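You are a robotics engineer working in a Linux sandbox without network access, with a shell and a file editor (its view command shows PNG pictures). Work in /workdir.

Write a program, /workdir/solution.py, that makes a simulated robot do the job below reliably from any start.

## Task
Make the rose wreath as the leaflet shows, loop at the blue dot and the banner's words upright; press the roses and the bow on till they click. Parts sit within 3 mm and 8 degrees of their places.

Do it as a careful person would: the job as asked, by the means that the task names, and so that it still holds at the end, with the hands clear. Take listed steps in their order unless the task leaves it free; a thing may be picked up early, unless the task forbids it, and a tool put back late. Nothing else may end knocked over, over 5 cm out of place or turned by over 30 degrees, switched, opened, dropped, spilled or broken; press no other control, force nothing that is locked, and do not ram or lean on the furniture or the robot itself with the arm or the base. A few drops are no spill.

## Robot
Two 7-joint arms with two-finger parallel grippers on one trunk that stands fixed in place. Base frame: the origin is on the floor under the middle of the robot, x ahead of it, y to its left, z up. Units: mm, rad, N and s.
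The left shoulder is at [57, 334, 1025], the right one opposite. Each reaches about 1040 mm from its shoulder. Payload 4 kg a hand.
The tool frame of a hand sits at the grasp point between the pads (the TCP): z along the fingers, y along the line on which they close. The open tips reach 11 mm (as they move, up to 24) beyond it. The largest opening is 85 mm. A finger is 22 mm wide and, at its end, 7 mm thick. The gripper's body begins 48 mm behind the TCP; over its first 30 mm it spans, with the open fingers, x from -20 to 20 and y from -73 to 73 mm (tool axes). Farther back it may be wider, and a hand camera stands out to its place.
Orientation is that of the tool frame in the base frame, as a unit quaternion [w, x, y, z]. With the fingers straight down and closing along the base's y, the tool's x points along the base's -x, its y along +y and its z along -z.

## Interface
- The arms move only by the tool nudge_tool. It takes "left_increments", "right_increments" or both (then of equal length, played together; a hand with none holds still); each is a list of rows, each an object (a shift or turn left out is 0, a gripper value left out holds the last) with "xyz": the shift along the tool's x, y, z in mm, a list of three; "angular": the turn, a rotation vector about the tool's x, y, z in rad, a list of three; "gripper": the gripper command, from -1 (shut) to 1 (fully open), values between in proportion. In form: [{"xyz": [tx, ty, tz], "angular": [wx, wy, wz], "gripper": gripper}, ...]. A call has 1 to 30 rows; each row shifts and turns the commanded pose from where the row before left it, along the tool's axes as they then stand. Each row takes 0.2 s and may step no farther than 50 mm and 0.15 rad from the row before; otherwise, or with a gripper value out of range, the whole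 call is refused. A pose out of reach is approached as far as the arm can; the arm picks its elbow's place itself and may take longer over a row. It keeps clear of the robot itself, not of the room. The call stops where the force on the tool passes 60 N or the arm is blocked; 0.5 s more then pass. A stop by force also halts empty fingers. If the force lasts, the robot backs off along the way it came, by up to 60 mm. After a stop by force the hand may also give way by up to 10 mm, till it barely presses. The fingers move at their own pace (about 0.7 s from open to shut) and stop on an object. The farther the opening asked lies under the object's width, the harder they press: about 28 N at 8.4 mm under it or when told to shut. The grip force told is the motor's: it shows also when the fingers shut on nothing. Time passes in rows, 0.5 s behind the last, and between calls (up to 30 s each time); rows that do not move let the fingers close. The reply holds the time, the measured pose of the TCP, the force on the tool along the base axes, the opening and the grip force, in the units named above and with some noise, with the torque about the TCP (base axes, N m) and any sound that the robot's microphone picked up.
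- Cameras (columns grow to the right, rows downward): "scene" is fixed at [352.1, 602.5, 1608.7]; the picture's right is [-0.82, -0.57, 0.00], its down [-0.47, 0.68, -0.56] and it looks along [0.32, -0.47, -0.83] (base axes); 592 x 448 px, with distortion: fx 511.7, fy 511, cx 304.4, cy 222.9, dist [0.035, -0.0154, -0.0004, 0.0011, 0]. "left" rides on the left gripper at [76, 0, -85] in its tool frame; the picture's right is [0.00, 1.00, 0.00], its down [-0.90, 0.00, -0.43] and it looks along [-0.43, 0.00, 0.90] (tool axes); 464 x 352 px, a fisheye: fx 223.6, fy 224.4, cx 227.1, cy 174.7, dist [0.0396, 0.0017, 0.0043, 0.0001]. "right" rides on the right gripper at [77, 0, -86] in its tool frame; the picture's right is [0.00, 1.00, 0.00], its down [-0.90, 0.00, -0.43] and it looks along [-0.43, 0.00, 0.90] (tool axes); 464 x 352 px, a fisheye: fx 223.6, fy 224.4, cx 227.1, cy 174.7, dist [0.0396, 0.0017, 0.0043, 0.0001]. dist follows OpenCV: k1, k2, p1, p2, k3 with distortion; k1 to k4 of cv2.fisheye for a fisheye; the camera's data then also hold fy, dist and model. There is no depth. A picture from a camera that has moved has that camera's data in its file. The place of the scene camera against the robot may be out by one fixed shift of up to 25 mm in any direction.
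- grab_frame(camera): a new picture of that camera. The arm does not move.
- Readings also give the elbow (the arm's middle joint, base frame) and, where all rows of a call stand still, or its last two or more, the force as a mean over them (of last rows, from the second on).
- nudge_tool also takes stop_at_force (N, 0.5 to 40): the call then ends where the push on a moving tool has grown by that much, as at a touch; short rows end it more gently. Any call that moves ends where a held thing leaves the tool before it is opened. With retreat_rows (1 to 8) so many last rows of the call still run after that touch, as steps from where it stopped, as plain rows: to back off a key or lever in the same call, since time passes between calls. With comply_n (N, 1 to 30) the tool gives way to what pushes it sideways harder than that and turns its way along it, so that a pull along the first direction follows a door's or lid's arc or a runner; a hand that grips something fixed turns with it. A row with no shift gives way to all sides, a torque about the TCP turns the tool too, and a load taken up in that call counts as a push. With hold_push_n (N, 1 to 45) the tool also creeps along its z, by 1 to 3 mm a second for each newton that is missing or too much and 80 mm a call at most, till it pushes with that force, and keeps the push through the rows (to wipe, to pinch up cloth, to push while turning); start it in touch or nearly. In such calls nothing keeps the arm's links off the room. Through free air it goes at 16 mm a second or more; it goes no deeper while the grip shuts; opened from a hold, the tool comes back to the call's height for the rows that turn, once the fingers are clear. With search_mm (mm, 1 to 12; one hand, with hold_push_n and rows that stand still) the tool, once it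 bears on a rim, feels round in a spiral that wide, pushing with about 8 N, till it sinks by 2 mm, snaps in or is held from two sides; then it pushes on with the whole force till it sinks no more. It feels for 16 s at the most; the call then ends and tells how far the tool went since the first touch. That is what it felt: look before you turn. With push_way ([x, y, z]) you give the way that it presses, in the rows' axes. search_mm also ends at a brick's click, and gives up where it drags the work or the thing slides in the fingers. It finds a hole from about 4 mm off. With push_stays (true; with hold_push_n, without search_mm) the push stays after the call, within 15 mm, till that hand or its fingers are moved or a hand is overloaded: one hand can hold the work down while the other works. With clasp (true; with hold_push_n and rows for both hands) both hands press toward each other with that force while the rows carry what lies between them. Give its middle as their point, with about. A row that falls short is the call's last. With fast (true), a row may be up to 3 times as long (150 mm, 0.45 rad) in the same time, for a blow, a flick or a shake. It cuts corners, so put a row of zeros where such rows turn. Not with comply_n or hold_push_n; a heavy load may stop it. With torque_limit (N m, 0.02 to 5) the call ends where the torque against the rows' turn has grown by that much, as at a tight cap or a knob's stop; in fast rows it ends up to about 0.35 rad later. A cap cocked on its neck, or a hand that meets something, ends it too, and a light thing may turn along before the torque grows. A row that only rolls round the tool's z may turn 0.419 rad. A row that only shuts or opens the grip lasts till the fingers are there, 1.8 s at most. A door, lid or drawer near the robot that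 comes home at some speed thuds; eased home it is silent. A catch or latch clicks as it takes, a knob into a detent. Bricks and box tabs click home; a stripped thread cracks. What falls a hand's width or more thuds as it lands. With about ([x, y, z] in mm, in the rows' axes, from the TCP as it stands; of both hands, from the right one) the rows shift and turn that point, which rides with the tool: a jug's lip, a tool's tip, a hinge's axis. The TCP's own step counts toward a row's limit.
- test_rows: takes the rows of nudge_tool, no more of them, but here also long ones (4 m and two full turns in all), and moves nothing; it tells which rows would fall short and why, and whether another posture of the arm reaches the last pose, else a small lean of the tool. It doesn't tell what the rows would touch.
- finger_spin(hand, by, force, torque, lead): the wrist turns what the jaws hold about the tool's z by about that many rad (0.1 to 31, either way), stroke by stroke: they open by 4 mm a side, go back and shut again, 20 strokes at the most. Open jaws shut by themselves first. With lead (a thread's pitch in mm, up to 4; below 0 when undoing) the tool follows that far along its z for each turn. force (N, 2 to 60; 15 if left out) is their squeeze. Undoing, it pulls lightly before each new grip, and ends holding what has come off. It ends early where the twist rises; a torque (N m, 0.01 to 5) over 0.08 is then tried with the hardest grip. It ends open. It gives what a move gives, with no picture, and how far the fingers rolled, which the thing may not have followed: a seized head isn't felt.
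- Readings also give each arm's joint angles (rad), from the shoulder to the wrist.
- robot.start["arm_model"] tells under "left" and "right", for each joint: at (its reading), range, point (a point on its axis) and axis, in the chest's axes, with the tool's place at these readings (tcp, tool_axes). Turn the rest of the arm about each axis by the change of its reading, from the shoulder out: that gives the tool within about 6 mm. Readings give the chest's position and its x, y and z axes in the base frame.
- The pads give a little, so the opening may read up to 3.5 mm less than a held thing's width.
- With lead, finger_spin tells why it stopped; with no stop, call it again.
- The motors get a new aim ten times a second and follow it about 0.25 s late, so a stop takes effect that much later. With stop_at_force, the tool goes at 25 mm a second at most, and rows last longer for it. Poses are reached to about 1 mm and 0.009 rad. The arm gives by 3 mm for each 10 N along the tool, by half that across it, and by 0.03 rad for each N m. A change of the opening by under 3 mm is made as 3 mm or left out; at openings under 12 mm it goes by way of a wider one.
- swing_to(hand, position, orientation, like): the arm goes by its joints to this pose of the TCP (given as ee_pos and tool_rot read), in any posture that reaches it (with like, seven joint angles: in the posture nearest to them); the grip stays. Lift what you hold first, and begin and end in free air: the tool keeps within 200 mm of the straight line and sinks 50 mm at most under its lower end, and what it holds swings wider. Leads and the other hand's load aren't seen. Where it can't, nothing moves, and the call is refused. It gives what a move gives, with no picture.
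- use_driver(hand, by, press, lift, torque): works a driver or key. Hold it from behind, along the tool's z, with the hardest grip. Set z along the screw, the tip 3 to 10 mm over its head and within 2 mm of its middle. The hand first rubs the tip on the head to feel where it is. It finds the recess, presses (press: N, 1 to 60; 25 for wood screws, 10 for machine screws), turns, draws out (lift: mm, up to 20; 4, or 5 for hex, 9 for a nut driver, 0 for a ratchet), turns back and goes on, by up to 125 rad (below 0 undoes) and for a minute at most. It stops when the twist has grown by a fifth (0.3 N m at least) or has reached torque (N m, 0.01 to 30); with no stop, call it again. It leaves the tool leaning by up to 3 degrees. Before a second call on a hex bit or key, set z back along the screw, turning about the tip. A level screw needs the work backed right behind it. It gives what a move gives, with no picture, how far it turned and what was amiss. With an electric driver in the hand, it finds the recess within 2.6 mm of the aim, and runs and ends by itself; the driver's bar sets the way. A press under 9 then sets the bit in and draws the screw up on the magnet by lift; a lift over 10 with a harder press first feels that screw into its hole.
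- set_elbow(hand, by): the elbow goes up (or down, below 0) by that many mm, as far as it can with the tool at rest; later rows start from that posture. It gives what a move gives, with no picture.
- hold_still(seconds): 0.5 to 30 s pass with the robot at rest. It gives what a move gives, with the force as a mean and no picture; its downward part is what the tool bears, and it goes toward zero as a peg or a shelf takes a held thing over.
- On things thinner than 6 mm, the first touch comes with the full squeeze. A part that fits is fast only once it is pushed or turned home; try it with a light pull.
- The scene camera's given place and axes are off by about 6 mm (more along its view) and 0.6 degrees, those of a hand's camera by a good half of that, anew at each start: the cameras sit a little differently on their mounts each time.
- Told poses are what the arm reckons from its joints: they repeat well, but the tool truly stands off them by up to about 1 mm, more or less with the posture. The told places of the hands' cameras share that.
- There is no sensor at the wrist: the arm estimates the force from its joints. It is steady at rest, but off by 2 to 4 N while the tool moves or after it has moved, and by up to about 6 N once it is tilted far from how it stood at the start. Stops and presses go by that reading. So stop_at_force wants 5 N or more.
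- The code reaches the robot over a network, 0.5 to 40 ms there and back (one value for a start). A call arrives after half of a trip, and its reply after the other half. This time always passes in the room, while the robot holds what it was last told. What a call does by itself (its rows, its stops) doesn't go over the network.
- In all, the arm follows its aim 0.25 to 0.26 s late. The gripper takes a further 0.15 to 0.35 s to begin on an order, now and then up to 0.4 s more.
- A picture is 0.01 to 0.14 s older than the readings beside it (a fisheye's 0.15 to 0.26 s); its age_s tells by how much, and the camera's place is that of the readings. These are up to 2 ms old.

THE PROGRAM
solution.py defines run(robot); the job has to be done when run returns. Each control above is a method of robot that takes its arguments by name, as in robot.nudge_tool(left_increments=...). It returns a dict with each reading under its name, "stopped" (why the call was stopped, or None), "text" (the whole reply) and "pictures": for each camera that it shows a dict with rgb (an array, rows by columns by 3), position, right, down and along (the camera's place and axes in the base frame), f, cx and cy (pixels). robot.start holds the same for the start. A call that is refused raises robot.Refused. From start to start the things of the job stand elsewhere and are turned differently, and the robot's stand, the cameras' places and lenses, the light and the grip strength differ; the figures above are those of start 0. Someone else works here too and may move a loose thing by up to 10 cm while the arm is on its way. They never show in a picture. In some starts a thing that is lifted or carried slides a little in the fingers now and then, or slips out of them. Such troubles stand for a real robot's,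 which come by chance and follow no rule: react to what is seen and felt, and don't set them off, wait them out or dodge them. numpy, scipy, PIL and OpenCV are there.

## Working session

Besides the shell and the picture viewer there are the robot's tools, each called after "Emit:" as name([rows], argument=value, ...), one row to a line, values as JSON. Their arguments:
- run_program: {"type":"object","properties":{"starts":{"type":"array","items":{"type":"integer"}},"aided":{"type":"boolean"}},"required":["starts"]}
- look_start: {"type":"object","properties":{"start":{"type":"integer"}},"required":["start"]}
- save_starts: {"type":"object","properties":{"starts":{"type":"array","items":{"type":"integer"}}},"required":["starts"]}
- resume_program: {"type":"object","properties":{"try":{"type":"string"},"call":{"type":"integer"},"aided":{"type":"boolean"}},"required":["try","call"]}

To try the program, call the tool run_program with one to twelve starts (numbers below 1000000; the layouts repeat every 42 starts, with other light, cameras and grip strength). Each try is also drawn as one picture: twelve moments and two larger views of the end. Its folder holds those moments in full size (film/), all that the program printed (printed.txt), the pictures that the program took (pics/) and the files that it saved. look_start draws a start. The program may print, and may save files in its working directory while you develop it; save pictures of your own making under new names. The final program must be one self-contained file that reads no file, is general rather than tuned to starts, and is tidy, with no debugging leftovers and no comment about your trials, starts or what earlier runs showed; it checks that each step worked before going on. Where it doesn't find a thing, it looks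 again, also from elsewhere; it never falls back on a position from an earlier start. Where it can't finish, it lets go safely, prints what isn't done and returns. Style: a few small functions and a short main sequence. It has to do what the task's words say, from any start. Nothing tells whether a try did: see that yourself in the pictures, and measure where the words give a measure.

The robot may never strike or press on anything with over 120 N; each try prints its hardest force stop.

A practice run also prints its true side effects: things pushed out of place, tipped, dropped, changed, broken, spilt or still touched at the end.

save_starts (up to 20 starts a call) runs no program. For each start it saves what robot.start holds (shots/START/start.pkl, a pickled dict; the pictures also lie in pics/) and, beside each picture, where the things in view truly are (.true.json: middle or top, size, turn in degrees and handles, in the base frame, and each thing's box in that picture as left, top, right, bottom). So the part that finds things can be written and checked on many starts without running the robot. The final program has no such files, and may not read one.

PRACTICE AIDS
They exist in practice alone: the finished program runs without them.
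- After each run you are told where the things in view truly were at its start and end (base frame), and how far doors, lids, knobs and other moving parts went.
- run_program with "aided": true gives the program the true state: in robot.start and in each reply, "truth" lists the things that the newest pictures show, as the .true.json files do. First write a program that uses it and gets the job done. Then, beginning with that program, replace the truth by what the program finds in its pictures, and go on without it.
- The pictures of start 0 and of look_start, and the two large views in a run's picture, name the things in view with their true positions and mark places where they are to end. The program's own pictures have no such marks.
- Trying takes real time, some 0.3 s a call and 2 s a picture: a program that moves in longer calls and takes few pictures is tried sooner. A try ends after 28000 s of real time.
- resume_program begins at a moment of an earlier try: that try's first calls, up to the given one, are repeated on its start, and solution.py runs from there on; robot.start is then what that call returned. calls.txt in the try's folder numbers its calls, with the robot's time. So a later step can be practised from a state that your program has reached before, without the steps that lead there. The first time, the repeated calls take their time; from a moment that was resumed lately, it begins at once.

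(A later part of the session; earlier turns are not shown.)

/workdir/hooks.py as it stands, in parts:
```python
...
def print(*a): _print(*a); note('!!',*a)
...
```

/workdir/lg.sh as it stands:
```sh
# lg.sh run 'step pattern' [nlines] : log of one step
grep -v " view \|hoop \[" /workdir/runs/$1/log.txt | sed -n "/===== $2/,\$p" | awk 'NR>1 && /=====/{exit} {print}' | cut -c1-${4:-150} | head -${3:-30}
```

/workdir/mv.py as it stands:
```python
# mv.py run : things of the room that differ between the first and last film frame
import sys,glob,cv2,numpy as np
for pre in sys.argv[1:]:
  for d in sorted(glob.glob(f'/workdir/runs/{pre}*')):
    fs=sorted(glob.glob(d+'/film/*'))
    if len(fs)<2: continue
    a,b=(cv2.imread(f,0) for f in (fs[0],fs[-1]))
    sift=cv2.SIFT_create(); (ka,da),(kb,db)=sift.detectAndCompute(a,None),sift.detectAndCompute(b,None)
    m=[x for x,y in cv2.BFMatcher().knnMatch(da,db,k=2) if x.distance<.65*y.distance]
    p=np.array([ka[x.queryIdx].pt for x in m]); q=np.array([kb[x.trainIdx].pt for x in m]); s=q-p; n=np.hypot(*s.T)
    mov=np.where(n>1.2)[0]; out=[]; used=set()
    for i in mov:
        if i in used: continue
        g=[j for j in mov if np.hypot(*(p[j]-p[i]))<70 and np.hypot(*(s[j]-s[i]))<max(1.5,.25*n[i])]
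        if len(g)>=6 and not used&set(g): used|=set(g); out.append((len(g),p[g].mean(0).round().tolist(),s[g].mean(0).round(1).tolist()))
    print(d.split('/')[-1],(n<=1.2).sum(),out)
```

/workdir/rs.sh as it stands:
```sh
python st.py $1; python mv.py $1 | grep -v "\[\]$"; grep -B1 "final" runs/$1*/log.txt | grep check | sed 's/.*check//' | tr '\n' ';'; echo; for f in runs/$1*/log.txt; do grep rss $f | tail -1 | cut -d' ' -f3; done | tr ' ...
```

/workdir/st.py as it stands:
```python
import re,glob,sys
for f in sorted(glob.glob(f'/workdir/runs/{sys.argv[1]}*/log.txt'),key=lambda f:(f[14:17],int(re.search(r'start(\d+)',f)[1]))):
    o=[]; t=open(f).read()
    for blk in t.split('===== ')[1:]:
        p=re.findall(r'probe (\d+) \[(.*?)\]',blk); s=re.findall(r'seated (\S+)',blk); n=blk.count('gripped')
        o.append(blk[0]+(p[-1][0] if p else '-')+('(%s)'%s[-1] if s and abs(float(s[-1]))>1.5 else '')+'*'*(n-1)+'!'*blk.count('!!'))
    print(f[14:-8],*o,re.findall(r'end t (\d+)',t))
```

Emit:
run_program(starts=[318,319,323,324,325,326,328,330])

```text
start 318: the program ran to its end; ended at 978 s after 695 calls; force stops 0; side effects: none; picture: runs/073_start318/film.png
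truly, at the start (base frame, mm): wreath hoop middle [735.0, -73.0, 765.0], turned -90.0 degrees; greeting banner middle [792.0, 211.0, 769.0], turned -88.0 degrees; hanging loop middle [701.0, 119.0, 769.0], turned -178.0 degrees; leaf pair middle [580.0, 297.0, 768.0], turned -88.0 degrees; leaf pair middle [582.0, 205.0, 768.0], turned -88.0 degrees; leaf pair middle [585.0, 113.0, 768.0], turned -88.0 degrees; leaf pair middle [638.0, 299.0, 768.0], turned -88.0 degrees; leaf pair middle [640.0, 207.0, 768.0], turned -88.0 degrees; leaf pair middle [643.0, 115.0, 768.0], turned -88.0 degrees; leaf pair middle [696.0, 300.0, 768.0], turned -88.0 degrees; leaf pair middle [698.0, 208.0, 768.0], turned -88.0 degrees; wreath rose middle [715.0, -424.0, 774.0], turned 29.0 degrees; wreath rose middle [563.0, -258.0, 774.0], turned -128.0 degrees; wreath rose middle [842.0, -397.0, 774.0], turned 3.0 degrees; wreath rose middle [559.0, -457.0, 774.0], turned 176.0 degrees; wreath rose middle [700.0, -555.0, 765.0], turned 29.0 degrees
truly, at the end (base frame, mm): wreath hoop middle [610.0, -68.0, 765.0], turned -88.0 degrees; greeting banner middle [626.0, -67.0, 761.0], turned -88.0 degrees; hanging loop middle [721.0, -65.0, 765.0], turned -88.0 degrees; leaf pair middle [683.0, -126.0, 767.0], turned -18.0 degrees; leaf pair middle [628.0, -159.0, 767.0], turned -58.0 degrees; leaf pair middle [566.0, -150.0, 767.0], turned -98.0 degrees; leaf pair middle [521.0, -39.0, 767.0], turned -178.0 degrees; leaf pair middle [680.0, -7.0, 767.0], turned -118.0 degrees; leaf pair middle [562.0, 11.0, 767.0], turned -38.0 degrees; leaf pair middle [523.0, -102.0, 767.0], turned -138.0 degrees; leaf pair middle [624.0, 24.0, 767.0], turned -78.0 degrees; wreath rose middle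 [679.0, -7.0, 789.0], turned -17.0 degrees; wreath rose middle [623.0, 24.0, 789.0], turned -100.0 degrees; wreath rose middle [683.0, -126.0, 789.0], turned 28.0 degrees; wreath rose middle [629.0, -159.0, 789.0], turned -124.0 degrees; wreath rose middle [523.0, -102.0, 789.0], turned -151.0 degrees

start 319: the program ran to its end; ended at 901 s after 658 calls; force stops 0; side effects: none; picture: runs/073_start319/film.png
truly, at the start (base frame, mm): wreath hoop middle [617.0, -132.0, 765.0], turned 5.0 degrees; greeting banner middle [735.0, 155.0, 769.0], turned -90.0 degrees; hanging loop middle [641.0, 66.0, 769.0], turned 180.0 degrees; leaf pair middle [525.0, 247.0, 768.0], turned -90.0 degrees; leaf pair middle [525.0, 155.0, 768.0], turned -90.0 degrees; leaf pair middle [525.0, 63.0, 768.0], turned -90.0 degrees; leaf pair middle [583.0, 247.0, 768.0], turned -90.0 degrees; leaf pair middle [583.0, 155.0, 768.0], turned -90.0 degrees; leaf pair middle [583.0, 63.0, 768.0], turned -90.0 degrees; leaf pair middle [641.0, 247.0, 768.0], turned -90.0 degrees; leaf pair middle [641.0, 155.0, 768.0], turned -90.0 degrees; wreath rose middle [646.0, -421.0, 774.0], turned 107.0 degrees; wreath rose middle [555.0, -299.0, 774.0], turned -4.0 degrees; wreath rose middle [715.0, -437.0, 774.0], turned 108.0 degrees; wreath rose middle [499.0, -589.0, 768.0], turned -109.0 degrees; wreath rose middle [624.0, -491.0, 774.0], turned 98.0 degrees
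truly, at the end (base frame, mm): wreath hoop middle [561.0, -133.0, 765.0], turned 5.0 degrees; greeting banner middle [559.0, -118.0, 761.0], turned 5.0 degrees; hanging loop middle [550.0, -22.0, 765.0], turned 8.0 degrees; leaf pair middle [600.0, -217.0, 767.0], turned -45.0 degrees; leaf pair middle [537.0, -223.0, 767.0], turned -84.0 degrees; leaf pair middle [495.0, -67.0, 767.0], turned -25.0 degrees; leaf pair middle [651.0, -109.0, 767.0], turned 35.0 degrees; leaf pair middle [614.0, -57.0, 767.0], turned -104.0 degrees; leaf pair middle [645.0, -173.0, 767.0], turned 176.0 degrees; leaf pair middle [485.0, -186.0, 767.0], turned -125.0 degrees; leaf pair middle [468.0, -125.0, 767.0], turned -165.0 degrees; wreath rose middle [495.0, -68.0, 789.0], turned 152.0 degrees; wreath rose middle [600.0, -217.0, 789.0], turned -28.0 degrees; wreath rose middle [484.0, -187.0, 789.0], turned 156.0 degrees; wreath rose middle [537.0, -223.0, 789.0], turned -50.0 degrees; wreath rose middle [468.0, -125.0, 789.0], turned 103.0 degrees
Peg 7: the leaf pair does not sit right.

start 323: the program ran to its end; ended at 1094 s after 742 calls; force stops 0; side effects: none; picture: runs/073_start323/film.png
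truly, at the start (base frame, mm): wreath hoop middle [636.0, -77.0, 765.0], turned -94.0 degrees; greeting banner middle [732.0, 209.0, 769.0], turned -88.0 degrees; hanging loop middle [641.0, 117.0, 769.0], turned -178.0 degrees; leaf pair middle [520.0, 295.0, 768.0], turned -88.0 degrees; leaf pair middle [522.0, 203.0, 768.0], turned -88.0 degrees; leaf pair middle [525.0, 111.0, 768.0], turned -88.0 degrees; leaf pair middle [578.0, 297.0, 768.0], turned -88.0 degrees; leaf pair middle [580.0, 205.0, 768.0], turned -88.0 degrees; leaf pair middle [583.0, 113.0, 768.0], turned -88.0 degrees; leaf pair middle [636.0, 298.0, 768.0], turned -88.0 degrees; leaf pair middle [638.0, 206.0, 768.0], turned -88.0 degrees; wreath rose middle [627.0, -364.0, 774.0], turned 125.0 degrees; wreath rose middle [487.0, -298.0, 768.0], turned 47.0 degrees; wreath rose middle [725.0, -416.0, 774.0], turned 103.0 degrees; wreath rose middle [578.0, -459.0, 774.0], turned 11.0 degrees; wreath rose middle [675.0, -491.0, 774.0], turned -79.0 degrees
truly, at the end (base frame, mm): wreath hoop middle [605.0, -76.0, 765.0], turned -94.0 degrees; greeting banner middle [622.0, -77.0, 761.0], turned -94.0 degrees; hanging loop middle [716.0, -84.0, 765.0], turned -94.0 degrees; leaf pair middle [615.0, -168.0, 767.0], turned -64.0 degrees; leaf pair middle [515.0, -102.0, 767.0], turned -143.0 degrees; leaf pair middle [520.0, -39.0, 767.0], turned 176.0 degrees; leaf pair middle [564.0, 7.0, 767.0], turned -42.0 degrees; leaf pair middle [554.0, -153.0, 767.0], turned -104.0 degrees; leaf pair middle [673.0, -141.0, 767.0], turned -24.0 degrees; leaf pair middle [628.0, 14.0, 767.0], turned -84.0 degrees; leaf pair middle [681.0, -22.0, 767.0], turned -124.0 degrees; wreath rose middle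 [553.0, -153.0, 789.0], turned 178.0 degrees; wreath rose middle [516.0, -102.0, 789.0], turned 36.0 degrees; wreath rose middle [565.0, 7.0, 789.0], turned 147.0 degrees; wreath rose middle [520.0, -38.0, 789.0], turned 27.0 degrees; wreath rose middle [628.0, 14.0, 789.0], turned -62.0 degrees

start 324: the program ran to its end; ended at 839 s after 615 calls; force stops 0; side effects: none; picture: runs/073_start324/film.png
truly, at the start (base frame, mm): wreath hoop middle [582.0, -19.0, 765.0], turned -89.0 degrees; greeting banner middle [685.0, 255.0, 769.0], turned -90.0 degrees; hanging loop middle [591.0, 166.0, 769.0], turned 180.0 degrees; leaf pair middle [475.0, 347.0, 768.0], turned -90.0 degrees; leaf pair middle [475.0, 255.0, 768.0], turned -90.0 degrees; leaf pair middle [475.0, 163.0, 768.0], turned -90.0 degrees; leaf pair middle [533.0, 347.0, 768.0], turned -90.0 degrees; leaf pair middle [533.0, 255.0, 768.0], turned -90.0 degrees; leaf pair middle [533.0, 163.0, 768.0], turned -90.0 degrees; leaf pair middle [591.0, 347.0, 768.0], turned -90.0 degrees; leaf pair middle [591.0, 255.0, 768.0], turned -90.0 degrees; wreath rose middle [631.0, -336.0, 774.0], turned 56.0 degrees; wreath rose middle [472.0, -282.0, 774.0], turned 113.0 degrees; wreath rose middle [757.0, -333.0, 765.0], turned 119.0 degrees; wreath rose middle [480.0, -494.0, 768.0], turned 25.0 degrees; wreath rose middle [594.0, -429.0, 774.0], turned -87.0 degrees
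truly, at the end (base frame, mm): wreath hoop middle [582.0, -18.0, 765.0], turned -89.0 degrees; greeting banner middle [599.0, -18.0, 761.0], turned -89.0 degrees; hanging loop middle [694.0, -16.0, 765.0], turned -89.0 degrees; leaf pair middle [537.0, -98.0, 767.0], turned -99.0 degrees; leaf pair middle [600.0, -109.0, 767.0], turned -58.0 degrees; leaf pair middle [654.0, -76.0, 767.0], turned -19.0 degrees; leaf pair middle [535.0, 63.0, 767.0], turned -39.0 degrees; leaf pair middle [653.0, 43.0, 767.0], turned -119.0 degrees; leaf pair middle [597.0, 75.0, 767.0], turned -79.0 degrees; leaf pair middle [496.0, -50.0, 767.0], turned -139.0 degrees; leaf pair middle [495.0, 14.0, 767.0], turned -179.0 degrees; wreath rose middle [653.0, 43.0, 789.0], turned 93.0 degrees; wreath rose middle [597.0, 74.0, 789.0], turned 141.0 degrees; wreath rose middle [654.0, -77.0, 789.0], turned -160.0 degrees; wreath rose middle [599.0, -109.0, 789.0], turned 19.0 degrees; wreath rose middle [495.0, -51.0, 789.0], turned -45.0 degrees

start 325: the program ran to its end; ended at 1092 s after 762 calls; force stops 0; side effects: none; picture: runs/073_start325/film.png
truly, at the start (base frame, mm): wreath hoop middle [696.0, -137.0, 765.0], turned -89.0 degrees; greeting banner middle [735.0, 155.0, 769.0], turned -90.0 degrees; hanging loop middle [641.0, 66.0, 769.0], turned 180.0 degrees; leaf pair middle [525.0, 247.0, 768.0], turned -90.0 degrees; leaf pair middle [525.0, 155.0, 768.0], turned -90.0 degrees; leaf pair middle [525.0, 63.0, 768.0], turned -90.0 degrees; leaf pair middle [583.0, 247.0, 768.0], turned -90.0 degrees; leaf pair middle [583.0, 155.0, 768.0], turned -90.0 degrees; leaf pair middle [583.0, 63.0, 768.0], turned -90.0 degrees; leaf pair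 middle [641.0, 247.0, 768.0], turned -90.0 degrees; leaf pair middle [641.0, 155.0, 768.0], turned -90.0 degrees; wreath rose middle [591.0, -436.0, 774.0], turned -49.0 degrees; wreath rose middle [557.0, -329.0, 774.0], turned 153.0 degrees; wreath rose middle [692.0, -443.0, 774.0], turned -156.0 degrees; wreath rose middle [531.0, -571.0, 774.0], turned -67.0 degrees; wreath rose middle [650.0, -572.0, 774.0], turned 175.0 degrees
truly, at the end (base frame, mm): wreath hoop middle [557.0, -136.0, 765.0], turned -88.0 degrees; greeting banner middle [573.0, -136.0, 761.0], turned -88.0 degrees; hanging loop middle [669.0, -134.0, 765.0], turned -88.0 degrees; leaf pair middle [509.0, -57.0, 767.0], turned -37.0 degrees; leaf pair middle [469.0, -107.0, 767.0], turned -178.0 degrees; leaf pair middle [514.0, -218.0, 767.0], turned -98.0 degrees; leaf pair middle [471.0, -171.0, 767.0], turned -138.0 degrees; leaf pair middle [576.0, -228.0, 767.0], turned -57.0 degrees; leaf pair middle [631.0, -195.0, 767.0], turned -18.0 degrees; leaf pair middle [627.0, -75.0, 767.0], turned -119.0 degrees; leaf pair middle [571.0, -44.0, 767.0], turned -79.0 degrees; wreath rose middle [627.0, -75.0, 789.0], turned -6.0 degrees; wreath rose middle [571.0, -44.0, 789.0], turned -172.0 degrees; wreath rose middle [509.0, -57.0, 789.0], turned -118.0 degrees; wreath rose middle [576.0, -228.0, 789.0], turned -56.0 degrees; wreath rose middle [471.0, -171.0, 789.0], turned -128.0 degrees
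Peg 4: the red rose has slid in the fingers.

start 326: the program ran to its end; ended at 908 s after 670 calls; force stops 0; side effects: none; picture: runs/073_start326/film.png
truly, at the start (base frame, mm): wreath hoop middle [525.0, 8.0, 765.0], turned -89.0 degrees; greeting banner middle [635.0, 305.0, 769.0], turned -90.0 degrees; hanging loop middle [541.0, 216.0, 769.0], turned 180.0 degrees; leaf pair middle [425.0, 397.0, 768.0], turned -90.0 degrees; leaf pair middle [425.0, 305.0, 768.0], turned -90.0 degrees; leaf pair middle [425.0, 213.0, 768.0], turned -90.0 degrees; leaf pair middle [483.0, 397.0, 768.0], turned -90.0 degrees; leaf pair middle [483.0, 305.0, 768.0], turned -90.0 degrees; leaf pair middle [483.0, 213.0, 768.0], turned -90.0 degrees; leaf pair middle [541.0, 397.0, 768.0], turned -90.0 degrees; leaf pair middle [541.0, 305.0, 768.0], turned -90.0 degrees; wreath rose middle [519.0, -268.0, 774.0], turned -171.0 degrees; wreath rose middle [443.0, -190.0, 774.0], turned 103.0 degrees; wreath rose middle [672.0, -290.0, 774.0], turned 139.0 degrees; wreath rose middle [464.0, -397.0, 774.0], turned -61.0 degrees; wreath rose middle [551.0, -371.0, 774.0], turned -90.0 degrees
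truly, at the end (base frame, mm): wreath hoop middle [527.0, 9.0, 765.0], turned -88.0 degrees; greeting banner middle [543.0, 10.0, 761.0], turned -88.0 degrees; hanging loop middle [638.0, 13.0, 765.0], turned -88.0 degrees; leaf pair middle [596.0, 71.0, 767.0], turned -118.0 degrees; leaf pair middle [440.0, -25.0, 767.0], turned -138.0 degrees; leaf pair middle [438.0, 37.0, 767.0], turned -178.0 degrees; leaf pair middle [477.0, 87.0, 767.0], turned -38.0 degrees; leaf pair middle [540.0, 101.0, 767.0], turned 102.0 degrees; leaf pair middle [546.0, -81.0, 767.0], turned -57.0 degrees; leaf pair middle [483.0, -73.0, 767.0], turned -98.0 degrees; leaf pair middle [600.0, -48.0, 767.0], turned -18.0 degrees; wreath rose middle [596.0, 71.0, 789.0], turned -138.0 degrees; wreath rose middle [441.0, -26.0, 789.0], turned 127.0 degrees; wreath rose middle [600.0, -48.0, 789.0], turned 157.0 degrees; wreath rose middle [546.0, -82.0, 789.0], turned -85.0 degrees; wreath rose middle [540.0, 101.0, 789.0], turned -39.0 degrees

start 328: the program ran to its end; ended at 905 s after 651 calls; force stops 0; side effects: none; picture: runs/073_start328/film.png
truly, at the start (base frame, mm): wreath hoop middle [689.0, -9.0, 765.0], turned -89.0 degrees; greeting banner middle [784.0, 288.0, 769.0], turned -97.0 degrees; hanging loop middle [679.0, 212.0, 769.0], turned 173.0 degrees; leaf pair middle [588.0, 406.0, 768.0], turned -97.0 degrees; leaf pair middle [576.0, 315.0, 768.0], turned -97.0 degrees; leaf pair middle [564.0, 224.0, 768.0], turned -97.0 degrees; leaf pair middle [645.0, 399.0, 768.0], turned -97.0 degrees; leaf pair middle [633.0, 307.0, 768.0], turned -97.0 degrees; leaf pair middle [621.0, 216.0, 768.0], turned -97.0 degrees; leaf pair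 middle [703.0, 391.0, 768.0], turned -97.0 degrees; leaf pair middle [691.0, 300.0, 768.0], turned -97.0 degrees; wreath rose middle [691.0, -276.0, 774.0], turned 132.0 degrees; wreath rose middle [570.0, -189.0, 774.0], turned -89.0 degrees; wreath rose middle [769.0, -309.0, 774.0], turned -117.0 degrees; wreath rose middle [591.0, -410.0, 774.0], turned -55.0 degrees; wreath rose middle [693.0, -418.0, 774.0], turned 147.0 degrees
truly, at the end (base frame, mm): wreath hoop middle [623.0, -8.0, 765.0], turned -89.0 degrees; greeting banner middle [640.0, -8.0, 761.0], turned -89.0 degrees; hanging loop middle [735.0, -6.0, 765.0], turned -89.0 degrees; leaf pair middle [535.0, 21.0, 767.0], turned -178.0 degrees; leaf pair middle [579.0, -90.0, 767.0], turned -99.0 degrees; leaf pair middle [637.0, 83.0, 767.0], turned 102.0 degrees; leaf pair middle [642.0, -99.0, 767.0], turned -59.0 degrees; leaf pair middle [537.0, -42.0, 767.0], turned -138.0 degrees; leaf pair middle [695.0, -66.0, 767.0], turned -18.0 degrees; leaf pair middle [693.0, 53.0, 767.0], turned -119.0 degrees; leaf pair middle [575.0, 71.0, 767.0], turned -39.0 degrees; wreath rose middle [579.0, -90.0, 789.0], turned 152.0 degrees; wreath rose middle [638.0, 84.0, 789.0], turned -74.0 degrees; wreath rose middle [696.0, -66.0, 789.0], turned -99.0 degrees; wreath rose middle [641.0, -99.0, 789.0], turned -5.0 degrees; wreath rose middle [537.0, -42.0, 789.0], turned -174.0 degrees

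start 330: the program ran to its end; ended at 940 s after 664 calls; force stops 0; side effects: wreath bow broken; picture: runs/073_start330/film.png
truly, at the start (base frame, mm): wreath hoop middle [651.0, 64.0, 765.0], turned -85.0 degrees; greeting banner middle [742.0, 349.0, 769.0], turned -92.0 degrees; hanging loop middle [645.0, 263.0, 769.0], turned 178.0 degrees; leaf pair middle [535.0, 448.0, 768.0], turned -92.0 degrees; leaf pair middle [532.0, 356.0, 768.0], turned -92.0 degrees; leaf pair middle [529.0, 264.0, 768.0], turned -92.0 degrees; leaf pair middle [593.0, 446.0, 768.0], turned -92.0 degrees; leaf pair middle [590.0, 354.0, 768.0], turned -92.0 degrees; leaf pair middle [587.0, 262.0, 768.0], turned -92.0 degrees; leaf pair middle [651.0, 444.0, 768.0], turned -92.0 degrees; leaf pair middle [648.0, 352.0, 768.0], turned -92.0 degrees; wreath rose middle [631.0, -256.0, 774.0], turned 55.0 degrees; wreath rose middle [571.0, -153.0, 774.0], turned -90.0 degrees; wreath rose middle [784.0, -260.0, 774.0], turned 5.0 degrees; wreath rose middle [480.0, -356.0, 768.0], turned -64.0 degrees; wreath rose middle [645.0, -362.0, 774.0], turned 46.0 degrees
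truly, at the end (base frame, mm): wreath hoop middle [616.0, 63.0, 765.0], turned -84.0 degrees; greeting banner middle [632.0, 65.0, 761.0], turned -84.0 degrees; hanging loop middle [727.0, 73.0, 765.0], turned -84.0 degrees; leaf pair middle [641.0, -27.0, 767.0], turned -54.0 degrees; leaf pair middle [577.0, -22.0, 767.0], turned -94.0 degrees; leaf pair middle [693.0, 10.0, 767.0], turned -14.0 degrees; leaf pair middle [562.0, 138.0, 767.0], turned -34.0 degrees; leaf pair middle [681.0, 129.0, 767.0], turned -115.0 degrees; leaf pair middle [533.0, 22.0, 767.0], turned -135.0 degrees; wreath rose middle [681.0, 129.0, 789.0], turned -39.0 degrees; wreath rose middle [623.0, 155.0, 789.0], turned -83.0 degrees; wreath rose middle [562.0, 138.0, 789.0], turned 45.0 degrees; wreath rose middle [641.0, -27.0, 789.0], turned -2.0 degrees; wreath rose middle [532.0, 22.0, 789.0], turned 90.0 degrees; wreath rose middle [577.0, -22.0, 789.0], turned -76.0 degrees; wreath rose middle [526.0, 86.0, 789.0], turned -36.0 degrees
Peg 0: the right arm was stopped: stopped in row 2 (right hand): the held thing left the tool; the commanded pose is now the measured one.
```

```bash
cd /workdir && sh rs.sh 073; sh lg.sh 073_start330 'bow 0' 200 160 | grep -v tries; cat runs/073_start330/printed.txt; ls runs/073_start330
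```

```text
073_start318 b0 l0 l0 l0 l0 l0 l0 l0 l5 l0 w0 w0 p2 p2* y0 y0 r0 r0 b0* ['977']
073_start319 b0 l2 l0 l0 l0 l0 l0 l0 l0*! l0 w0 w0 p0 p0 y0 y0 r0 r0 b4 ['901']
073_start323 b0 l0 l0 l0 l4 l0 l0 l0 l0 l0 w0 w0* p0 p0 y0 y0 r0 r4 b0*** ['1093']
073_start324 b0 l0 l0 l0 l0 l0 l0 l0 l0 l0 w0 w0 p0 p0 y0 y0* r0 r0 b0* ['839']
073_start325 b3 l0 l0 l0 l0 l0 l0 l0 l4 l0 w0 w0 p0 p0 y0 y0** r0*! r0 b0* ['1091']
073_start326 b0 l0 l4 l0 l0 l0 l0 l0 l3 l0 w0 w4 p0 p0 y0 y0 r0 r0 b0* ['908']
073_start328 b0 l0 l0 l0 l0 l0 l0 l0 l0 l0 w0 w3 p0 p0 y0 y0 r0 r0 b0* ['905']
073_start330 b0 l0 l0 l0 l0 l0 l0 l0 l0 l0 w0 w0 p0 p0 y0 y0 r0 r0 b1**! ['940']
 <1.4 0.9 1.5|-1.0 -0.1 0.0> 0.05; <-0.8 0.3 1.5|1.7 0.2 0.0> 0.05; <1.6 0.8 1.5|-1.3 -0.0 0.1> 0.05; <2.3 0.1 1.5|-1.0 -0.2 -0.0> 0.05; <1.3 0.2 1.5|-1.7 -0.1 -0.0> 0.05; <1.0 0.1 1.5|-1.7 -0.3 0.1> 0.05; <0.3 0.5 1.5|-0.0 -0.1 -0.0> 0.05; <0.2 0.7 1.5|-1.9 -0.1 -0.7> 0.07;
224 216 226 224 231 212 214 214 c526 ===== bow 0 t 725.20
c526 rss 174
c529 first <783.6 -350.1 757.3|127.4 1.4 -0.3> 0.04
c529 plan bow <783.6 -350.1 757.3|127.4 1.4 -0.3> 0.04 True 11.87 12 0.00 34 [-232.6 -15.9 -12.1]
c531 plan bow <784.0 -350.2 756.0|127.9 0.0 -0.0> 0.05 True 10.50 12 0.00 34 [-232.1 -15.8 -12.3]
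c535 pinch 20 19.90 0.10
c537 pinch 19.40 18.70 0.00
c539 pinch 18.80 19.10 0.10
c541 pinch 18.20 17.90 0.10
c543 pinch 17.60 17.90 0.20
c545 pinch 17.00 17.20 0.10
c547 pinch 16.40 16.00 0.00
c549 pinch 15.80 16.40 0.40
c551 gripped 15.20 28.70
c552    event stopped in row 2 (right hand): the held thing left the tool; the commanded pose is now the measured one crack 
c552 !! Peg 0: the right arm was stopped: stopped in row 2 (right hand): the held thing left the tool; the commanded pose is now the measured one.
c560 check <0.3 6.2 1.5|-3.8 -0.5 -0.5> 0.92
c560 peg [0.0 0.0 0.0] 0.50 [-7.8 0.8 9.3]
c563 first <786.2 -355.3 755.3|126.3 3.2 1.4> 0.06
c569 plan bow <785.8 -356.0 756.0|126.6 3.3 2.9> 0.07 False 7.53 16 0.00 34 [-53.4 -20.1 -14.9]
c571 plan bow <785.6 -354.6 756.0|126.4 0.1 0.1> 0.08 False 7.42 16 0.00 34 [-53.6 -20.1 -14.8]
c575 pinch 20 19.50 0.00
c577 pinch 19.40 17.20 0.00
c579 pinch 18.80 19.10 0.10
c581 pinch 18.20 18.30 0.00
c583 pinch 17.60 17.20 0.10
c585 pinch 17.00 17.20 0.10
c587 pinch 16.40 16.40 0.10
c589 pinch 15.80 15.60 0.10
c591 pinch 15.20 15.60 0.20
c593 pinch 14.60 15.60 1.40
c594 gripped 15.20 14.10
c595 set down <595.8 -290.7 756.2|-90.0 1.3 -0.0> [-270.0 26.0 -0.0]
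c603 first <596.5 -285.8 754.2|-92.1 3.3 3.8> 0.06
c609 plan bow <596.7 -287.5 756.1|-91.9 -1.9 4.6> 0.08 True 9.78 20 0.00 34 [-91.9 15.0 -0.5]
c611 plan bow <595.6 -286.9 756.0|-92.0 -0.0 0.1> 0.08 True 9.46 20 0.00 34 [-92.0 15.0 -0.5]
c614 pinch 20 20.30 0.00
c616 pinch 19.40 19.10 0.10
c618 pinch 18.80 19.10 0.10
c620 pinch 18.20 18.30 0.10
c622 pinch 17.60 17.20 0.10
c624 pinch 17.00 17.20 0.00
c626 pinch 16.40 16.40 0.10
c628 pinch 15.80 15.60 0.00
c630 pinch 15.20 15.60 0.00
c632 pinch 14.60 14.80 0.30
c634 pinch 14.00 14.80 2.00
c635 gripped 14.40 14.00
c638 in hand <-2.9 1.4 0.0|0.7 -5.7 4.4> 0.04
c638 peg [0.8 0.2 0.0] 0.57 [-1.0 -0.3 9.5]
c642 probe 0 [0.0 0.0 0.0] 3.32 [0.0 -1.6 7.2] 14.60
c647 probe 1 [-0.1 1.5 -0.0] -0.30 [0.7 -1.3 3.3] 14.40
c648 seated 0.90 [-0.2 -1.1 5.5]
c649 in hand <0.2 0.1 0.3|0.1 -1.2 0.0> 0.05
c649 on peg <0.3 1.7 3.1|0.1 0.3 4.9>
c653 check <-0.8 -0.2 1.5|-1.7 -0.4 0.4> 0.09
c656    event None snap 
c656 press 7 1.02 [-2.8 -0.7 10.0] True
c662 check <0.2 0.7 1.5|-1.9 -0.1 -0.7> 0.07
c662 final True
c664 rss 214
c664 end t 940.10
Peg 0: the right arm was stopped: stopped in row 2 (right hand): the held thing left the tool; the commanded pose is now the measured one.
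calls.txt
film
film.png
log.txt
pics
printed.txt
rec.pkl
solution.py
views.bin
```

```bash
cd /workdir && sh lg.sh 073_start319 'loop 0' 40; sh lg.sh 073_start319 'leaf pair 7' 40; grep -l -i "crack\|broken" runs/*/log.txt runs/*/printed.txt 2>/dev/null; grep -h "event" runs/0[5-7]*/log.txt | sed 's/.*commanded pose[^N]*//; s/^c[0-9]* *event//' | awk '{print $NF}' | sort | uniq -c | sort -rn | head
```

```text
c76 ===== loop 0 t 118.70
c76 rss 155
c79 first <641.0 84.3 763.4|-89.8 0.2 0.1> 0.08
c79 plan loop <641.0 84.3 763.4|-89.8 0.2 0.1> 0.08 True 11.49 12 0.00 30 [269.7 -20.0 3.0]
c81 plan loop <641.0 84.3 763.5|-90.0 0.0 0.0> 0.10 True 10.74 12 0.00 30 [269.5 -20.0 3.1]
c86 gripped 15.90 25.80
c90 in hand <0.6 0.6 0.2|0.4 -1.2 -0.1> 0.05
c90 peg [0.0 0.8 0.0] 1.82 [-0.4 -4.6 16.8]
c93 probe 0 [0.0 0.0 0.0] 2.87 [0.4 1.2 2.5] 25.80
c96 probe 1 [0.1 -1.5 0.0] 2.95 [0.5 1.8 3.7] 26.50
c101 probe 2 [-1.2 -0.8 0.4] 0.40 [0.5 2.1 1.2] 25.60
c102 seated 0.43 [1.0 0.9 1.6]
c103 in hand <-0.1 0.3 -0.1|0.3 -0.3 -0.1> 0.31
c103 on peg <1.0 -0.4 2.8|0.4 -0.2 0.1>
c106 check <-1.7 0.1 -0.0|0.1 0.1 -0.0> 0.17
c244 ===== leaf pair 7 t 345.30
c244 rss 158
c247 first <582.3 246.9 763.1|89.8 0.2 -0.1> 0.06
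c247 plan leaf pair <582.3 246.9 763.1|89.8 0.2 -0.1> 0.06 True 3.62 12 0.00 30 [89.4 -15.0 3.1]
c249 plan leaf pair <582.4 247.0 762.9|89.9 0.0 0.0> 0.06 True 3.24 12 0.00 30 [89.5 -15.0 3.1]
c254 gripped 15.90 25.70
c257 in hand <-0.0 0.4 0.4|0.1 -1.2 -0.0> 0.05
c257 peg [0.0 -1.2 0.0] 0.19 [-2.0 -1.1 15.6]
c260 probe 0 [0.0 0.0 0.0] -0.36 [0.3 -0.5 -0.5] 25.50
c261 seated -0.18 [0.8 -0.5 -0.4]
c262 in hand <-0.0 -0.0 0.2|0.1 1.5 0.2> 0.07
c262 on peg <-0.5 0.7 3.6|-179.9 1.6 0.1>
c264 clings <0.0 0.8 25.6|-176.4 12.7 177.9> 0.08
c266 check <-0.9 -0.4 0.0|-4.2 -0.0 -0.1> 0.09
c266 !! Peg 7: the leaf pair does not sit right.
c273 check <-0.4 -1.3 -0.0|-4.6 -0.0 0.0> 0.07
c276 first <650.4 -108.1 763.5|31.5 0.6 -0.7> 0.09
c282 tries (0.108, 2) (0.108, 3) (0.109, 3) (0.11, 3) (0.11, 4) (0.11, 5) (0.111, 6) (0.112, 6)
c282 vein [17.3 16.0 17.1 13.3 16.6 9.1 11.8 8.5] 3.05
c282 plan leaf pair <651.2 -108.3 762.6|31.4 -0.0 -3.0> 0.11 True 6.57 16 0.00 23 [30.9 7.8 -18.6]
c284 plan leaf pair <651.2 -108.1 763.0|31.4 -0.0 -0.0> 0.14 True 6.02 16 0.00 23 [30.9 7.8 -18.6]
c290 gripped 15.90 26.40
c293 in hand <-0.6 0.6 -0.5|-1.8 0.6 -0.1> 0.03
c293 peg [0.5 -0.8 0.0] 0.20 [-4.9 0.7 14.8]
c296 probe 0 [0.0 0.0 0.0] 0.20 [0.0 -0.4 0.4] 25.70
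c297 seated -0.10 [-0.6 0.0 -0.4]
c298 in hand <-0.6 -0.1 0.1|-0.3 -0.2 -0.0> 0.13
c298 on peg <-1.0 -0.3 0.3|-0.4 -0.2 0.1>
c300 clings <10.8 0.5 26.9|-178.8 -21.4 -178.6> 0.12
c302 check <-1.2 -1.5 0.0|-0.7 0.0 0.0> 0.11
runs/029_start57/log.txt
runs/030_start111/log.txt
runs/030_start57/log.txt
runs/031_start57/log.txt
runs/034_start57/log.txt
runs/035_start111/log.txt
runs/035_start57/log.txt
runs/036_start57/log.txt
runs/039_start57/log.txt
runs/040_start57/log.txt
runs/041_start57/log.txt
runs/042_start57/log.txt
runs/044_start57/log.txt
runs/073_start330/log.txt
runs/031_start57/printed.txt
    765 snap
    188 None
      1 thud
      1 0.913]
      1 -0.138]
      1 -0.11]
      1 -0.098]
      1 -0.07]
      1 
```

```bash
cd /workdir && cat > t66.py <<'E'
import glob,re,numpy as np,pickle
S=[]
for f in sorted(glob.glob('runs/04[5-9]*/log.txt')+glob.glob('runs/0[5-7]*/log.txt')):
    kind=None; seq=[]
    for l in open(f):
        w=l.split()
        if '=====' in l: kind=w[2]; seq=[]
        if len(w)>1 and w[1]=='pinch': seq.append([float(x) for x in w[2:5]])
        if len(w)>1 and w[1]=='plan': seq=[]
        if len(w)>1 and w[1]=='gripped':
            if kind not in('banner','loop','leaf'): S.append((f[5:17],kind,seq,float(w[2]),float(w[3])))
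            seq=[]
pickle.dump(S,open('pinches.pkl','wb'))
for grp in ('bow','rose'):
    T=[s for s in S if (s[1]=='bow')==(grp=='bow')]
    F=np.array([s[4] for s in T]); print(grp,len(T),np.percentile(F,[0,10,50,90,99,100]))
    for s in sorted(T,key=lambda s:-s[4])[:16]: print('  ',s[0],s[1],s[2][-3:],s[3],s[4])
    # from-wide results: previous reading vs result
    P=[]
    for s in T:
        q=s[2]+[[None,s[3],s[4]]]
        for a,b in zip(q,q[1:]):
            if a[2]<=.45: P.append((a[2],b[2]))
    P=np.array(P)
    for v in np.unique(P[:,0]):
        r=P[P[:,0]==v,1]; print('   prev',v,len(r),'next',np.percentile(r,[10,50,75,90,99,100]).round(1),(r>15).sum())
E
python t66.py
```

```text
bow 174 [ 4.     5.83   8.9   13.64  18.183 28.7  ]
   073_start330 bow [[17.0, 17.2, 0.1], [16.4, 16.0, 0.0], [15.8, 16.4, 0.4]] 15.2 28.7
   065_start307 bow [[16.4, 15.9, 0.1], [15.8, 15.9, 0.0], [15.2, 15.9, 2.5]] 15.6 20.3
   059_start244 bow [[16.4, 16.0, 0.4], [15.8, 16.0, 0.1], [15.2, 16.0, 2.9]] 15.6 17.4
   070_start308 bow [[16.4, 16.1, 0.1], [15.8, 16.1, 0.0], [15.2, 16.1, 2.2]] 15.7 17.2
   059_start244 bow [[17.0, 16.8, 0.1], [16.4, 16.8, 0.0], [15.8, 16.8, 2.3]] 16.0 16.4
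   062_start288 bow [[16.4, 15.8, 0.1], [15.8, 15.8, 0.0], [15.2, 15.8, 2.1]] 15.5 16.3
   065_start322 bow [[17.0, 17.6, 0.1], [16.4, 16.4, 0.0], [15.8, 16.4, 1.9]] 16.0 16.2
   061_start253 bow [[17.0, 16.8, 0.1], [16.4, 16.8, 0.0], [15.8, 16.1, 0.6]] 15.6 16.0
   045_start33/ bow [[17.6, 18.0, 0.1], [17.0, 17.3, 0.1], [16.4, 16.8, 2.5]] 16.3 15.6
   061_start261 bow [[17.6, 17.8, 0.2], [17.0, 17.1, 0.1], [16.4, 16.8, 3.3]] 16.4 15.3
   065_start296 bow [[17.0, 17.2, 0.4], [16.4, 16.4, 0.3], [15.8, 16.4, 2.7]] 16.0 15.0
   062_start273 bow [[19.4, 18.8, 0.0], [18.8, 19.1, 0.9], [15.75, 16.5, 0.8]] 15.8 14.9
   067_start304 bow [[18.2, 18.5, 0.0], [17.6, 17.8, 0.5], [14.55, 15.9, 3.3]] 15.9 14.5
   073_start330 bow [[15.8, 15.6, 0.1], [15.2, 15.6, 0.2], [14.6, 15.6, 1.4]] 15.2 14.1
   073_start330 bow [[15.2, 15.6, 0.0], [14.6, 14.8, 0.3], [14.0, 14.8, 2.0]] 14.4 14.0
   059_start210 bow [[17.0, 16.7, 0.4], [16.4, 16.7, 0.3], [15.8, 16.4, 2.6]] 16.4 13.9
   prev 0.0 414 next [0.  0.1 0.2 0.9 2.4 2.7] 0
   prev 0.1 422 next [0.  0.1 0.2 0.7 2.5 8.2] 0
   prev 0.2 88 next [0.  0.1 0.2 0.9 2.2 2.9] 0
   prev 0.3 33 next [0.  0.3 2.  2.7 6.9 7.3] 0
   prev 0.4 28 next [ 0.   0.3  1.   2.2 21.8 28.7] 1
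rose 876 [ 4.     5.8    8.2   10.85  13.425 14.9  ]
   065_start322 red [[42.2, 42.0, 0.3], [41.6, 42.0, 0.2], [41.0, 42.0, 1.5]] 41.2 14.9
   061_start253 red [[42.2, 42.8, 0.0], [41.6, 42.1, 0.4], [41.0, 42.1, 2.5]] 41.2 14.4
   061_start259 yellow [[42.2, 42.0, 0.0], [41.6, 42.0, 0.1], [41.0, 42.0, 2.3]] 41.2 14.3
   061_start253 red [[42.8, 43.7, 2.0]] 42.8 14.1
   061_start253 pink [[42.2, 42.1, 0.2], [41.6, 42.1, 0.3], [41.0, 42.1, 1.9]] 41.2 14.0
   067_start294 yellow [[42.8, 42.8, 0.0], [42.2, 42.8, 0.1], [41.6, 42.0, 0.5]] 41.2 13.7
   055_start4/l yellow [[42.2, 42.9, 0.0], [41.6, 42.2, 0.2], [41.0, 42.2, 2.7]] 41.1 13.6
   055_start4/l red [[42.8, 43.7, 0.4], [42.2, 43.3, 1.9]] 42.9 13.6
   067_start332 pink [[42.8, 43.1, 0.1], [42.2, 42.8, 0.4], [41.6, 42.5, 2.5]] 41.5 13.5
   065_start307 pink [[42.8, 42.3, 0.0], [42.2, 42.3, 0.1], [41.6, 42.0, 0.9]] 41.7 13.4
   065_start329 yellow [[42.8, 43.7, 0.1], [42.2, 43.7, 1.6]] 42.9 13.2
   055_start4/l red [[42.8, 43.7, 0.3], [42.2, 43.3, 1.7]] 42.5 13.1
   066_start294 red [[42.8, 43.2, 0.0], [42.2, 43.2, 1.5]] 42.4 13.1
   065_start307 white [[42.8, 43.2, 0.1], [42.2, 43.2, 1.6]] 42.3 13.0
   067_start294 red [[42.8, 42.8, 0.0], [42.2, 42.8, 0.1], [41.6, 42.4, 1.4]] 41.6 13.0
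   067_start332 white [[42.8, 43.1, 0.1], [42.2, 42.5, 0.1], [41.6, 42.5, 1.8]] 41.5 13.0
   prev 0.0 278 next [0.1 0.9 1.2 1.5 2.2 6.9] 0
   prev 0.1 309 next [0.  0.9 1.4 1.6 2.3 2.4] 0
   prev 0.2 97 next [0.1 1.2 1.5 1.9 2.9 6.3] 0
   prev 0.3 61 next [0.2 1.4 1.7 1.9 2.3 2.6] 0
   prev 0.4 56 next [0.9 1.6 1.9 2.3 2.7 2.9] 0
```

```bash
cd /workdir && for f in $(grep -l crack runs/*/log.txt); do echo $f; grep -B6 crack $f | grep -E "gripped|crack|pinch" | cut -c1-60,150-220 | head -8; done 2>/dev/null | head -90; cat > t67.py <<'E'
import pickle,numpy as np
S=pickle.load(open('pinches.pkl','rb'))
print('from wide >3.4:')
for s in S:
    q=s[2]+[[np.nan,s[3],s[4]]]
    for i,b in enumerate(q):
        if (i==0 or q[i-1][2]<=.45) and b[2]>3.4: print('  ',s[0],s[1],q[max(0,i-2):i+2])
for grp in('bow','rose'):
    P=[]
    for s in S:
        if (s[1]=='bow')!=(grp=='bow'): continue
        q=s[2]
        P+=[(b[1]-b[0],b[2]) for i,b in enumerate(q) if i==0 or q[i-1][2]<=.45]
    P=np.array(P)
    for lo in np.arange(-1.2,1.8,.3):
        r=P[(P[:,0]>=lo)&(P[:,0]<lo+.3),1]
        if len(r): print(grp,'read-asked %.1f'%lo,len(r),np.percentile(r,[10,50,90,100]).round(1))
E
python t67.py
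```

```text
runs/029_start57/log.txt
c547    event stopped in row 2 (right hand): the held thing 
runs/030_start111/log.txt
c648 pinch 25.50 25.70 0.10
c649 pinch 22.40 22.90 0.70
c650 pinch 19.30 18.90 2.00
c652 pinch 17.19 17.70 2.30
c654    event stopped in row 2 (right hand): the held thing 
runs/030_start57/log.txt
c320 pinch 49 49.20 0.00
c321 pinch 45.90 46.00 0.20
c322 pinch 42.80 43.20 0.00
c324 gripped 41.60 8.80
c325    event stopped in row 5 (right hand): the held thing 
c440 pinch 49 49.20 0.00
c441 pinch 45.90 46.50 0.10
c442 pinch 42.80 43.20 0.10
runs/031_start57/log.txt
10 41.1 44.4/0.0 42.1/25.4 0.1crack
runs/035_start111/log.txt
c560    event stopped in row 2 (right hand): the held thing 
runs/035_start57/log.txt
c321    event stopped in row 2 (right hand): the held thing 
c360    event stopped in row 2 (right hand): the held thing 
c452    event stopped in row 2 (right hand): the held thing 
runs/044_start57/log.txt
c953 pinch 20 20.50 0.10
c955 pinch 19.40 19.60 0.00
c957 pinch 18.80 18.40 0.10
c959 pinch 18.20 18.40 0.50
c960 gripped 16.30 15.80
c961    event stopped in row 4 (right hand): the held thing 
runs/073_start330/log.txt
c541 pinch 18.20 17.90 0.10
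c543 pinch 17.60 17.90 0.20
c545 pinch 17.00 17.20 0.10
c547 pinch 16.40 16.00 0.00
c549 pinch 15.80 16.40 0.40
c551 gripped 15.20 28.70
c552    event stopped in row 2 (right hand): the held thing 
from wide >3.4:
   045_start20/ bow [[17.0, 17.6, 0.0], [16.4, 16.4, 0.1], [nan, 16.0, 8.2]]
   045_start33/ yellow [[42.8, 43.7, 0.2], [nan, 43.2, 6.3]]
   059_start210 bow [[17.0, 16.7, 0.4], [16.4, 16.7, 0.3], [nan, 17.6, 5.9]]
   059_start241 red [[42.8, 43.7, 0.0], [nan, 42.8, 6.9]]
   073_start319 bow [[18.8, 19.2, 0.0], [18.2, 18.1, 0.3], [nan, 17.6, 7.3]]
   073_start323 bow [[18.2, 18.5, 0.0], [17.6, 17.2, 0.3], [17.0, 16.5, 3.6], [nan, 16.5, 8.6]]
   073_start330 bow [[16.4, 16.0, 0.0], [15.8, 16.4, 0.4], [nan, 15.2, 28.7]]
bow read-asked -1.2 2 [1.2 1.2 1.2 1.2]
bow read-asked -0.9 25 [0.  0.1 0.3 3. ]
bow read-asked -0.6 185 [0.  0.1 0.4 3.6]
bow read-asked -0.3 321 [0.  0.1 0.4 1.6]
bow read-asked 0.0 249 [0.  0.1 0.5 2.2]
bow read-asked 0.3 271 [0.  0.1 0.9 3.3]
bow read-asked 0.6 81 [0.  0.8 2.4 2.9]
bow read-asked 0.9 16 [0.8 1.5 2.2 2.3]
bow read-asked 1.2 2 [1.4 1.5 1.7 1.7]
rose read-asked -0.6 10 [0.  0.  0.1 0.2]
rose read-asked -0.3 141 [0.  0.1 0.7 1.2]
rose read-asked 0.0 233 [0.  0.1 1.  2.4]
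rose read-asked 0.3 630 [0.  0.3 1.4 2.8]
rose read-asked 0.6 388 [0.1 0.9 1.7 2.9]
rose read-asked 0.9 240 [0.2 1.2 1.8 2.8]
rose read-asked 1.2 26 [1.2 1.6 2.1 2.7]
rose read-asked 1.5 4 [0.5 1.8 2.8 3.2]
```

```bash
cd /workdir && grep -B12 -A3 crack runs/044_start57/log.txt | cut -c1-200; grep -B3 -A1 crack runs/031_start57/printed.txt | cut -c1-200| head -40; cat runs/031_start57/printed.txt | head -30 | cut -c1-150; sed -n 540,553p runs/073_start330/calls.txt
```

```text
c941    view 234 right [622.2 -295.7 843.1] [-30.0 -0.1 0.2]
c944    view 235 right [606.8 -280.5 846.0] [-269.9 10.1 0.2]
c946    view 236 right [589.8 -276.6 843.7] [-209.7 0.1 0.1]
c946 tries (0.049, 0) (0.05, 0) (0.05, 1) (0.051, 0) (0.056, 2) (0.943, 164)
c946 plan bow <617.4 -286.2 756.8|-90.3 0.2 0.1> 0.05 True 2.03 [-90.3 -0.0 -5.0]
c948    view 237 right [612.9 -286.2 824.7] [-90.6 0.1 -5.0]
c948 plan bow <617.2 -286.3 756.0|-90.1 0.0 -0.0> 0.05 True 1.22 [-90.1 -0.0 -5.0]
c953 pinch 20 20.50 0.10
c955 pinch 19.40 19.60 0.00
c957 pinch 18.80 18.40 0.10
c959 pinch 18.20 18.40 0.50
c960 gripped 16.30 15.80
c961    event stopped in row 4 (right hand): the held thing left the tool; the commanded pose is now the measured one crack 
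c961 !! Peg 0: the right arm was stopped: stopped in row 4 (right hand): the held thing left the tool; the commanded pose is now the measured one.
c965    view 238 right [617.5 -61.6 959.0] [-90.4 -0.0 0.1]
c965 hoop [238] [618.0 -34.3 -1.4] 210
crack 10
crack 10
540 748.0 s nudge_tool
541 749.3 s nudge_tool
542 750.4 s nudge_tool
543 751.7 s nudge_tool
544 752.6 s nudge_tool
545 753.9 s nudge_tool
546 755.3 s nudge_tool
547 756.6 s nudge_tool
548 757.8 s nudge_tool
549 758.9 s nudge_tool
550 759.8 s nudge_tool
551 761.8 s nudge_tool
552 762.5 s nudge_tool
553 764.0 s nudge_tool
```

```bash
cd /workdir && cat > t68.py <<'E'
import pickle,numpy as np,collections
S=pickle.load(open('pinches.pkl','rb'))
F=[];D=[]
for s in S:
    if s[1]=='bow':
        for i,b in enumerate(s[2]):
            if b[0]>s[3]+3 and (i==0 or s[2][i-1][2]<=.45): F.append(b[2]); D.append(b[1]-b[0])
print(sorted(collections.Counter(F).items())); print(np.percentile(D,[0,1,10,50,90,99,100]))
for grp in('bow','rose'):
  for lo,hi in((.45,.65),(.65,.95),(.95,1.5),(1.5,2.2),(2.2,4)):
    r=[]
    for s in S:
        if (s[1]=='bow')!=(grp=='bow'): continue
        q=s[2]+[[np.nan,s[3],s[4]]]
        r+=[b[2] for i,(a,b) in enumerate(zip(q,q[1:])) if lo<a[2]<=hi]
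    print(grp,lo,hi,len(r),np.percentile(r,[0,10,50,90,100]).round(1))
print(collections.Counter((s[1]=='bow',round(s[2][-1][0],1)) for s in S if s[2]).most_common(24))
E
python t68.py
```

```text
[(0.0, 115), (0.1, 143), (0.2, 29), (0.3, 7), (0.4, 2), (0.5, 4), (0.6, 3), (0.7, 2)]
[-2.2 -0.7 -0.5  0.   0.4  0.6  1. ]
bow 0.45 0.65 48 [ 0.1  0.9  6.8  9.6 16. ]
bow 0.65 0.95 32 [ 0.5  3.9  8.1 12.1 14.9]
bow 0.95 1.5 48 [ 5.8  6.8  9.5 12.2 14.1]
bow 1.5 2.2 29 [ 3.9  6.7  9.6 14.4 17.2]
bow 2.2 4 25 [ 5.6  7.7 12.5 16.1 20.3]
rose 0.45 0.65 131 [ 4.   5.2  7.4  9.5 13.7]
rose 0.65 0.95 189 [ 4.   5.4  7.6  9.5 13.4]
rose 0.95 1.5 394 [ 4.3  5.9  8.3 10.8 14.9]
rose 1.5 2.2 141 [ 5.2  6.7  9.2 12.1 14.1]
rose 2.2 4 19 [ 7.9  8.2 11.5 13.7 14.4]
[((False, 42.2), 398), ((False, 42.8), 288), ((False, 41.6), 169), ((True, 16.4), 44), ((True, 15.8), 37), ((True, 15.2), 22), ((False, 41.0), 21), ((True, 17.0), 19), ((True, 59.9), 15), ((True, 17.6), 8), ((True, 18.2), 4), ((True, 16.9), 3), ((True, 61.7), 3), ((True, 60.5), 3), ((True, 61.1), 3), ((True, 59.3), 2), ((True, 20.0), 2), ((True, 14.6), 2), ((True, 14.4), 2), ((True, 59.2), 1), ((True, 15.0), 1), ((True, 18.8), 1), ((True, 58.0), 1), ((True, 14.0), 1)]
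```

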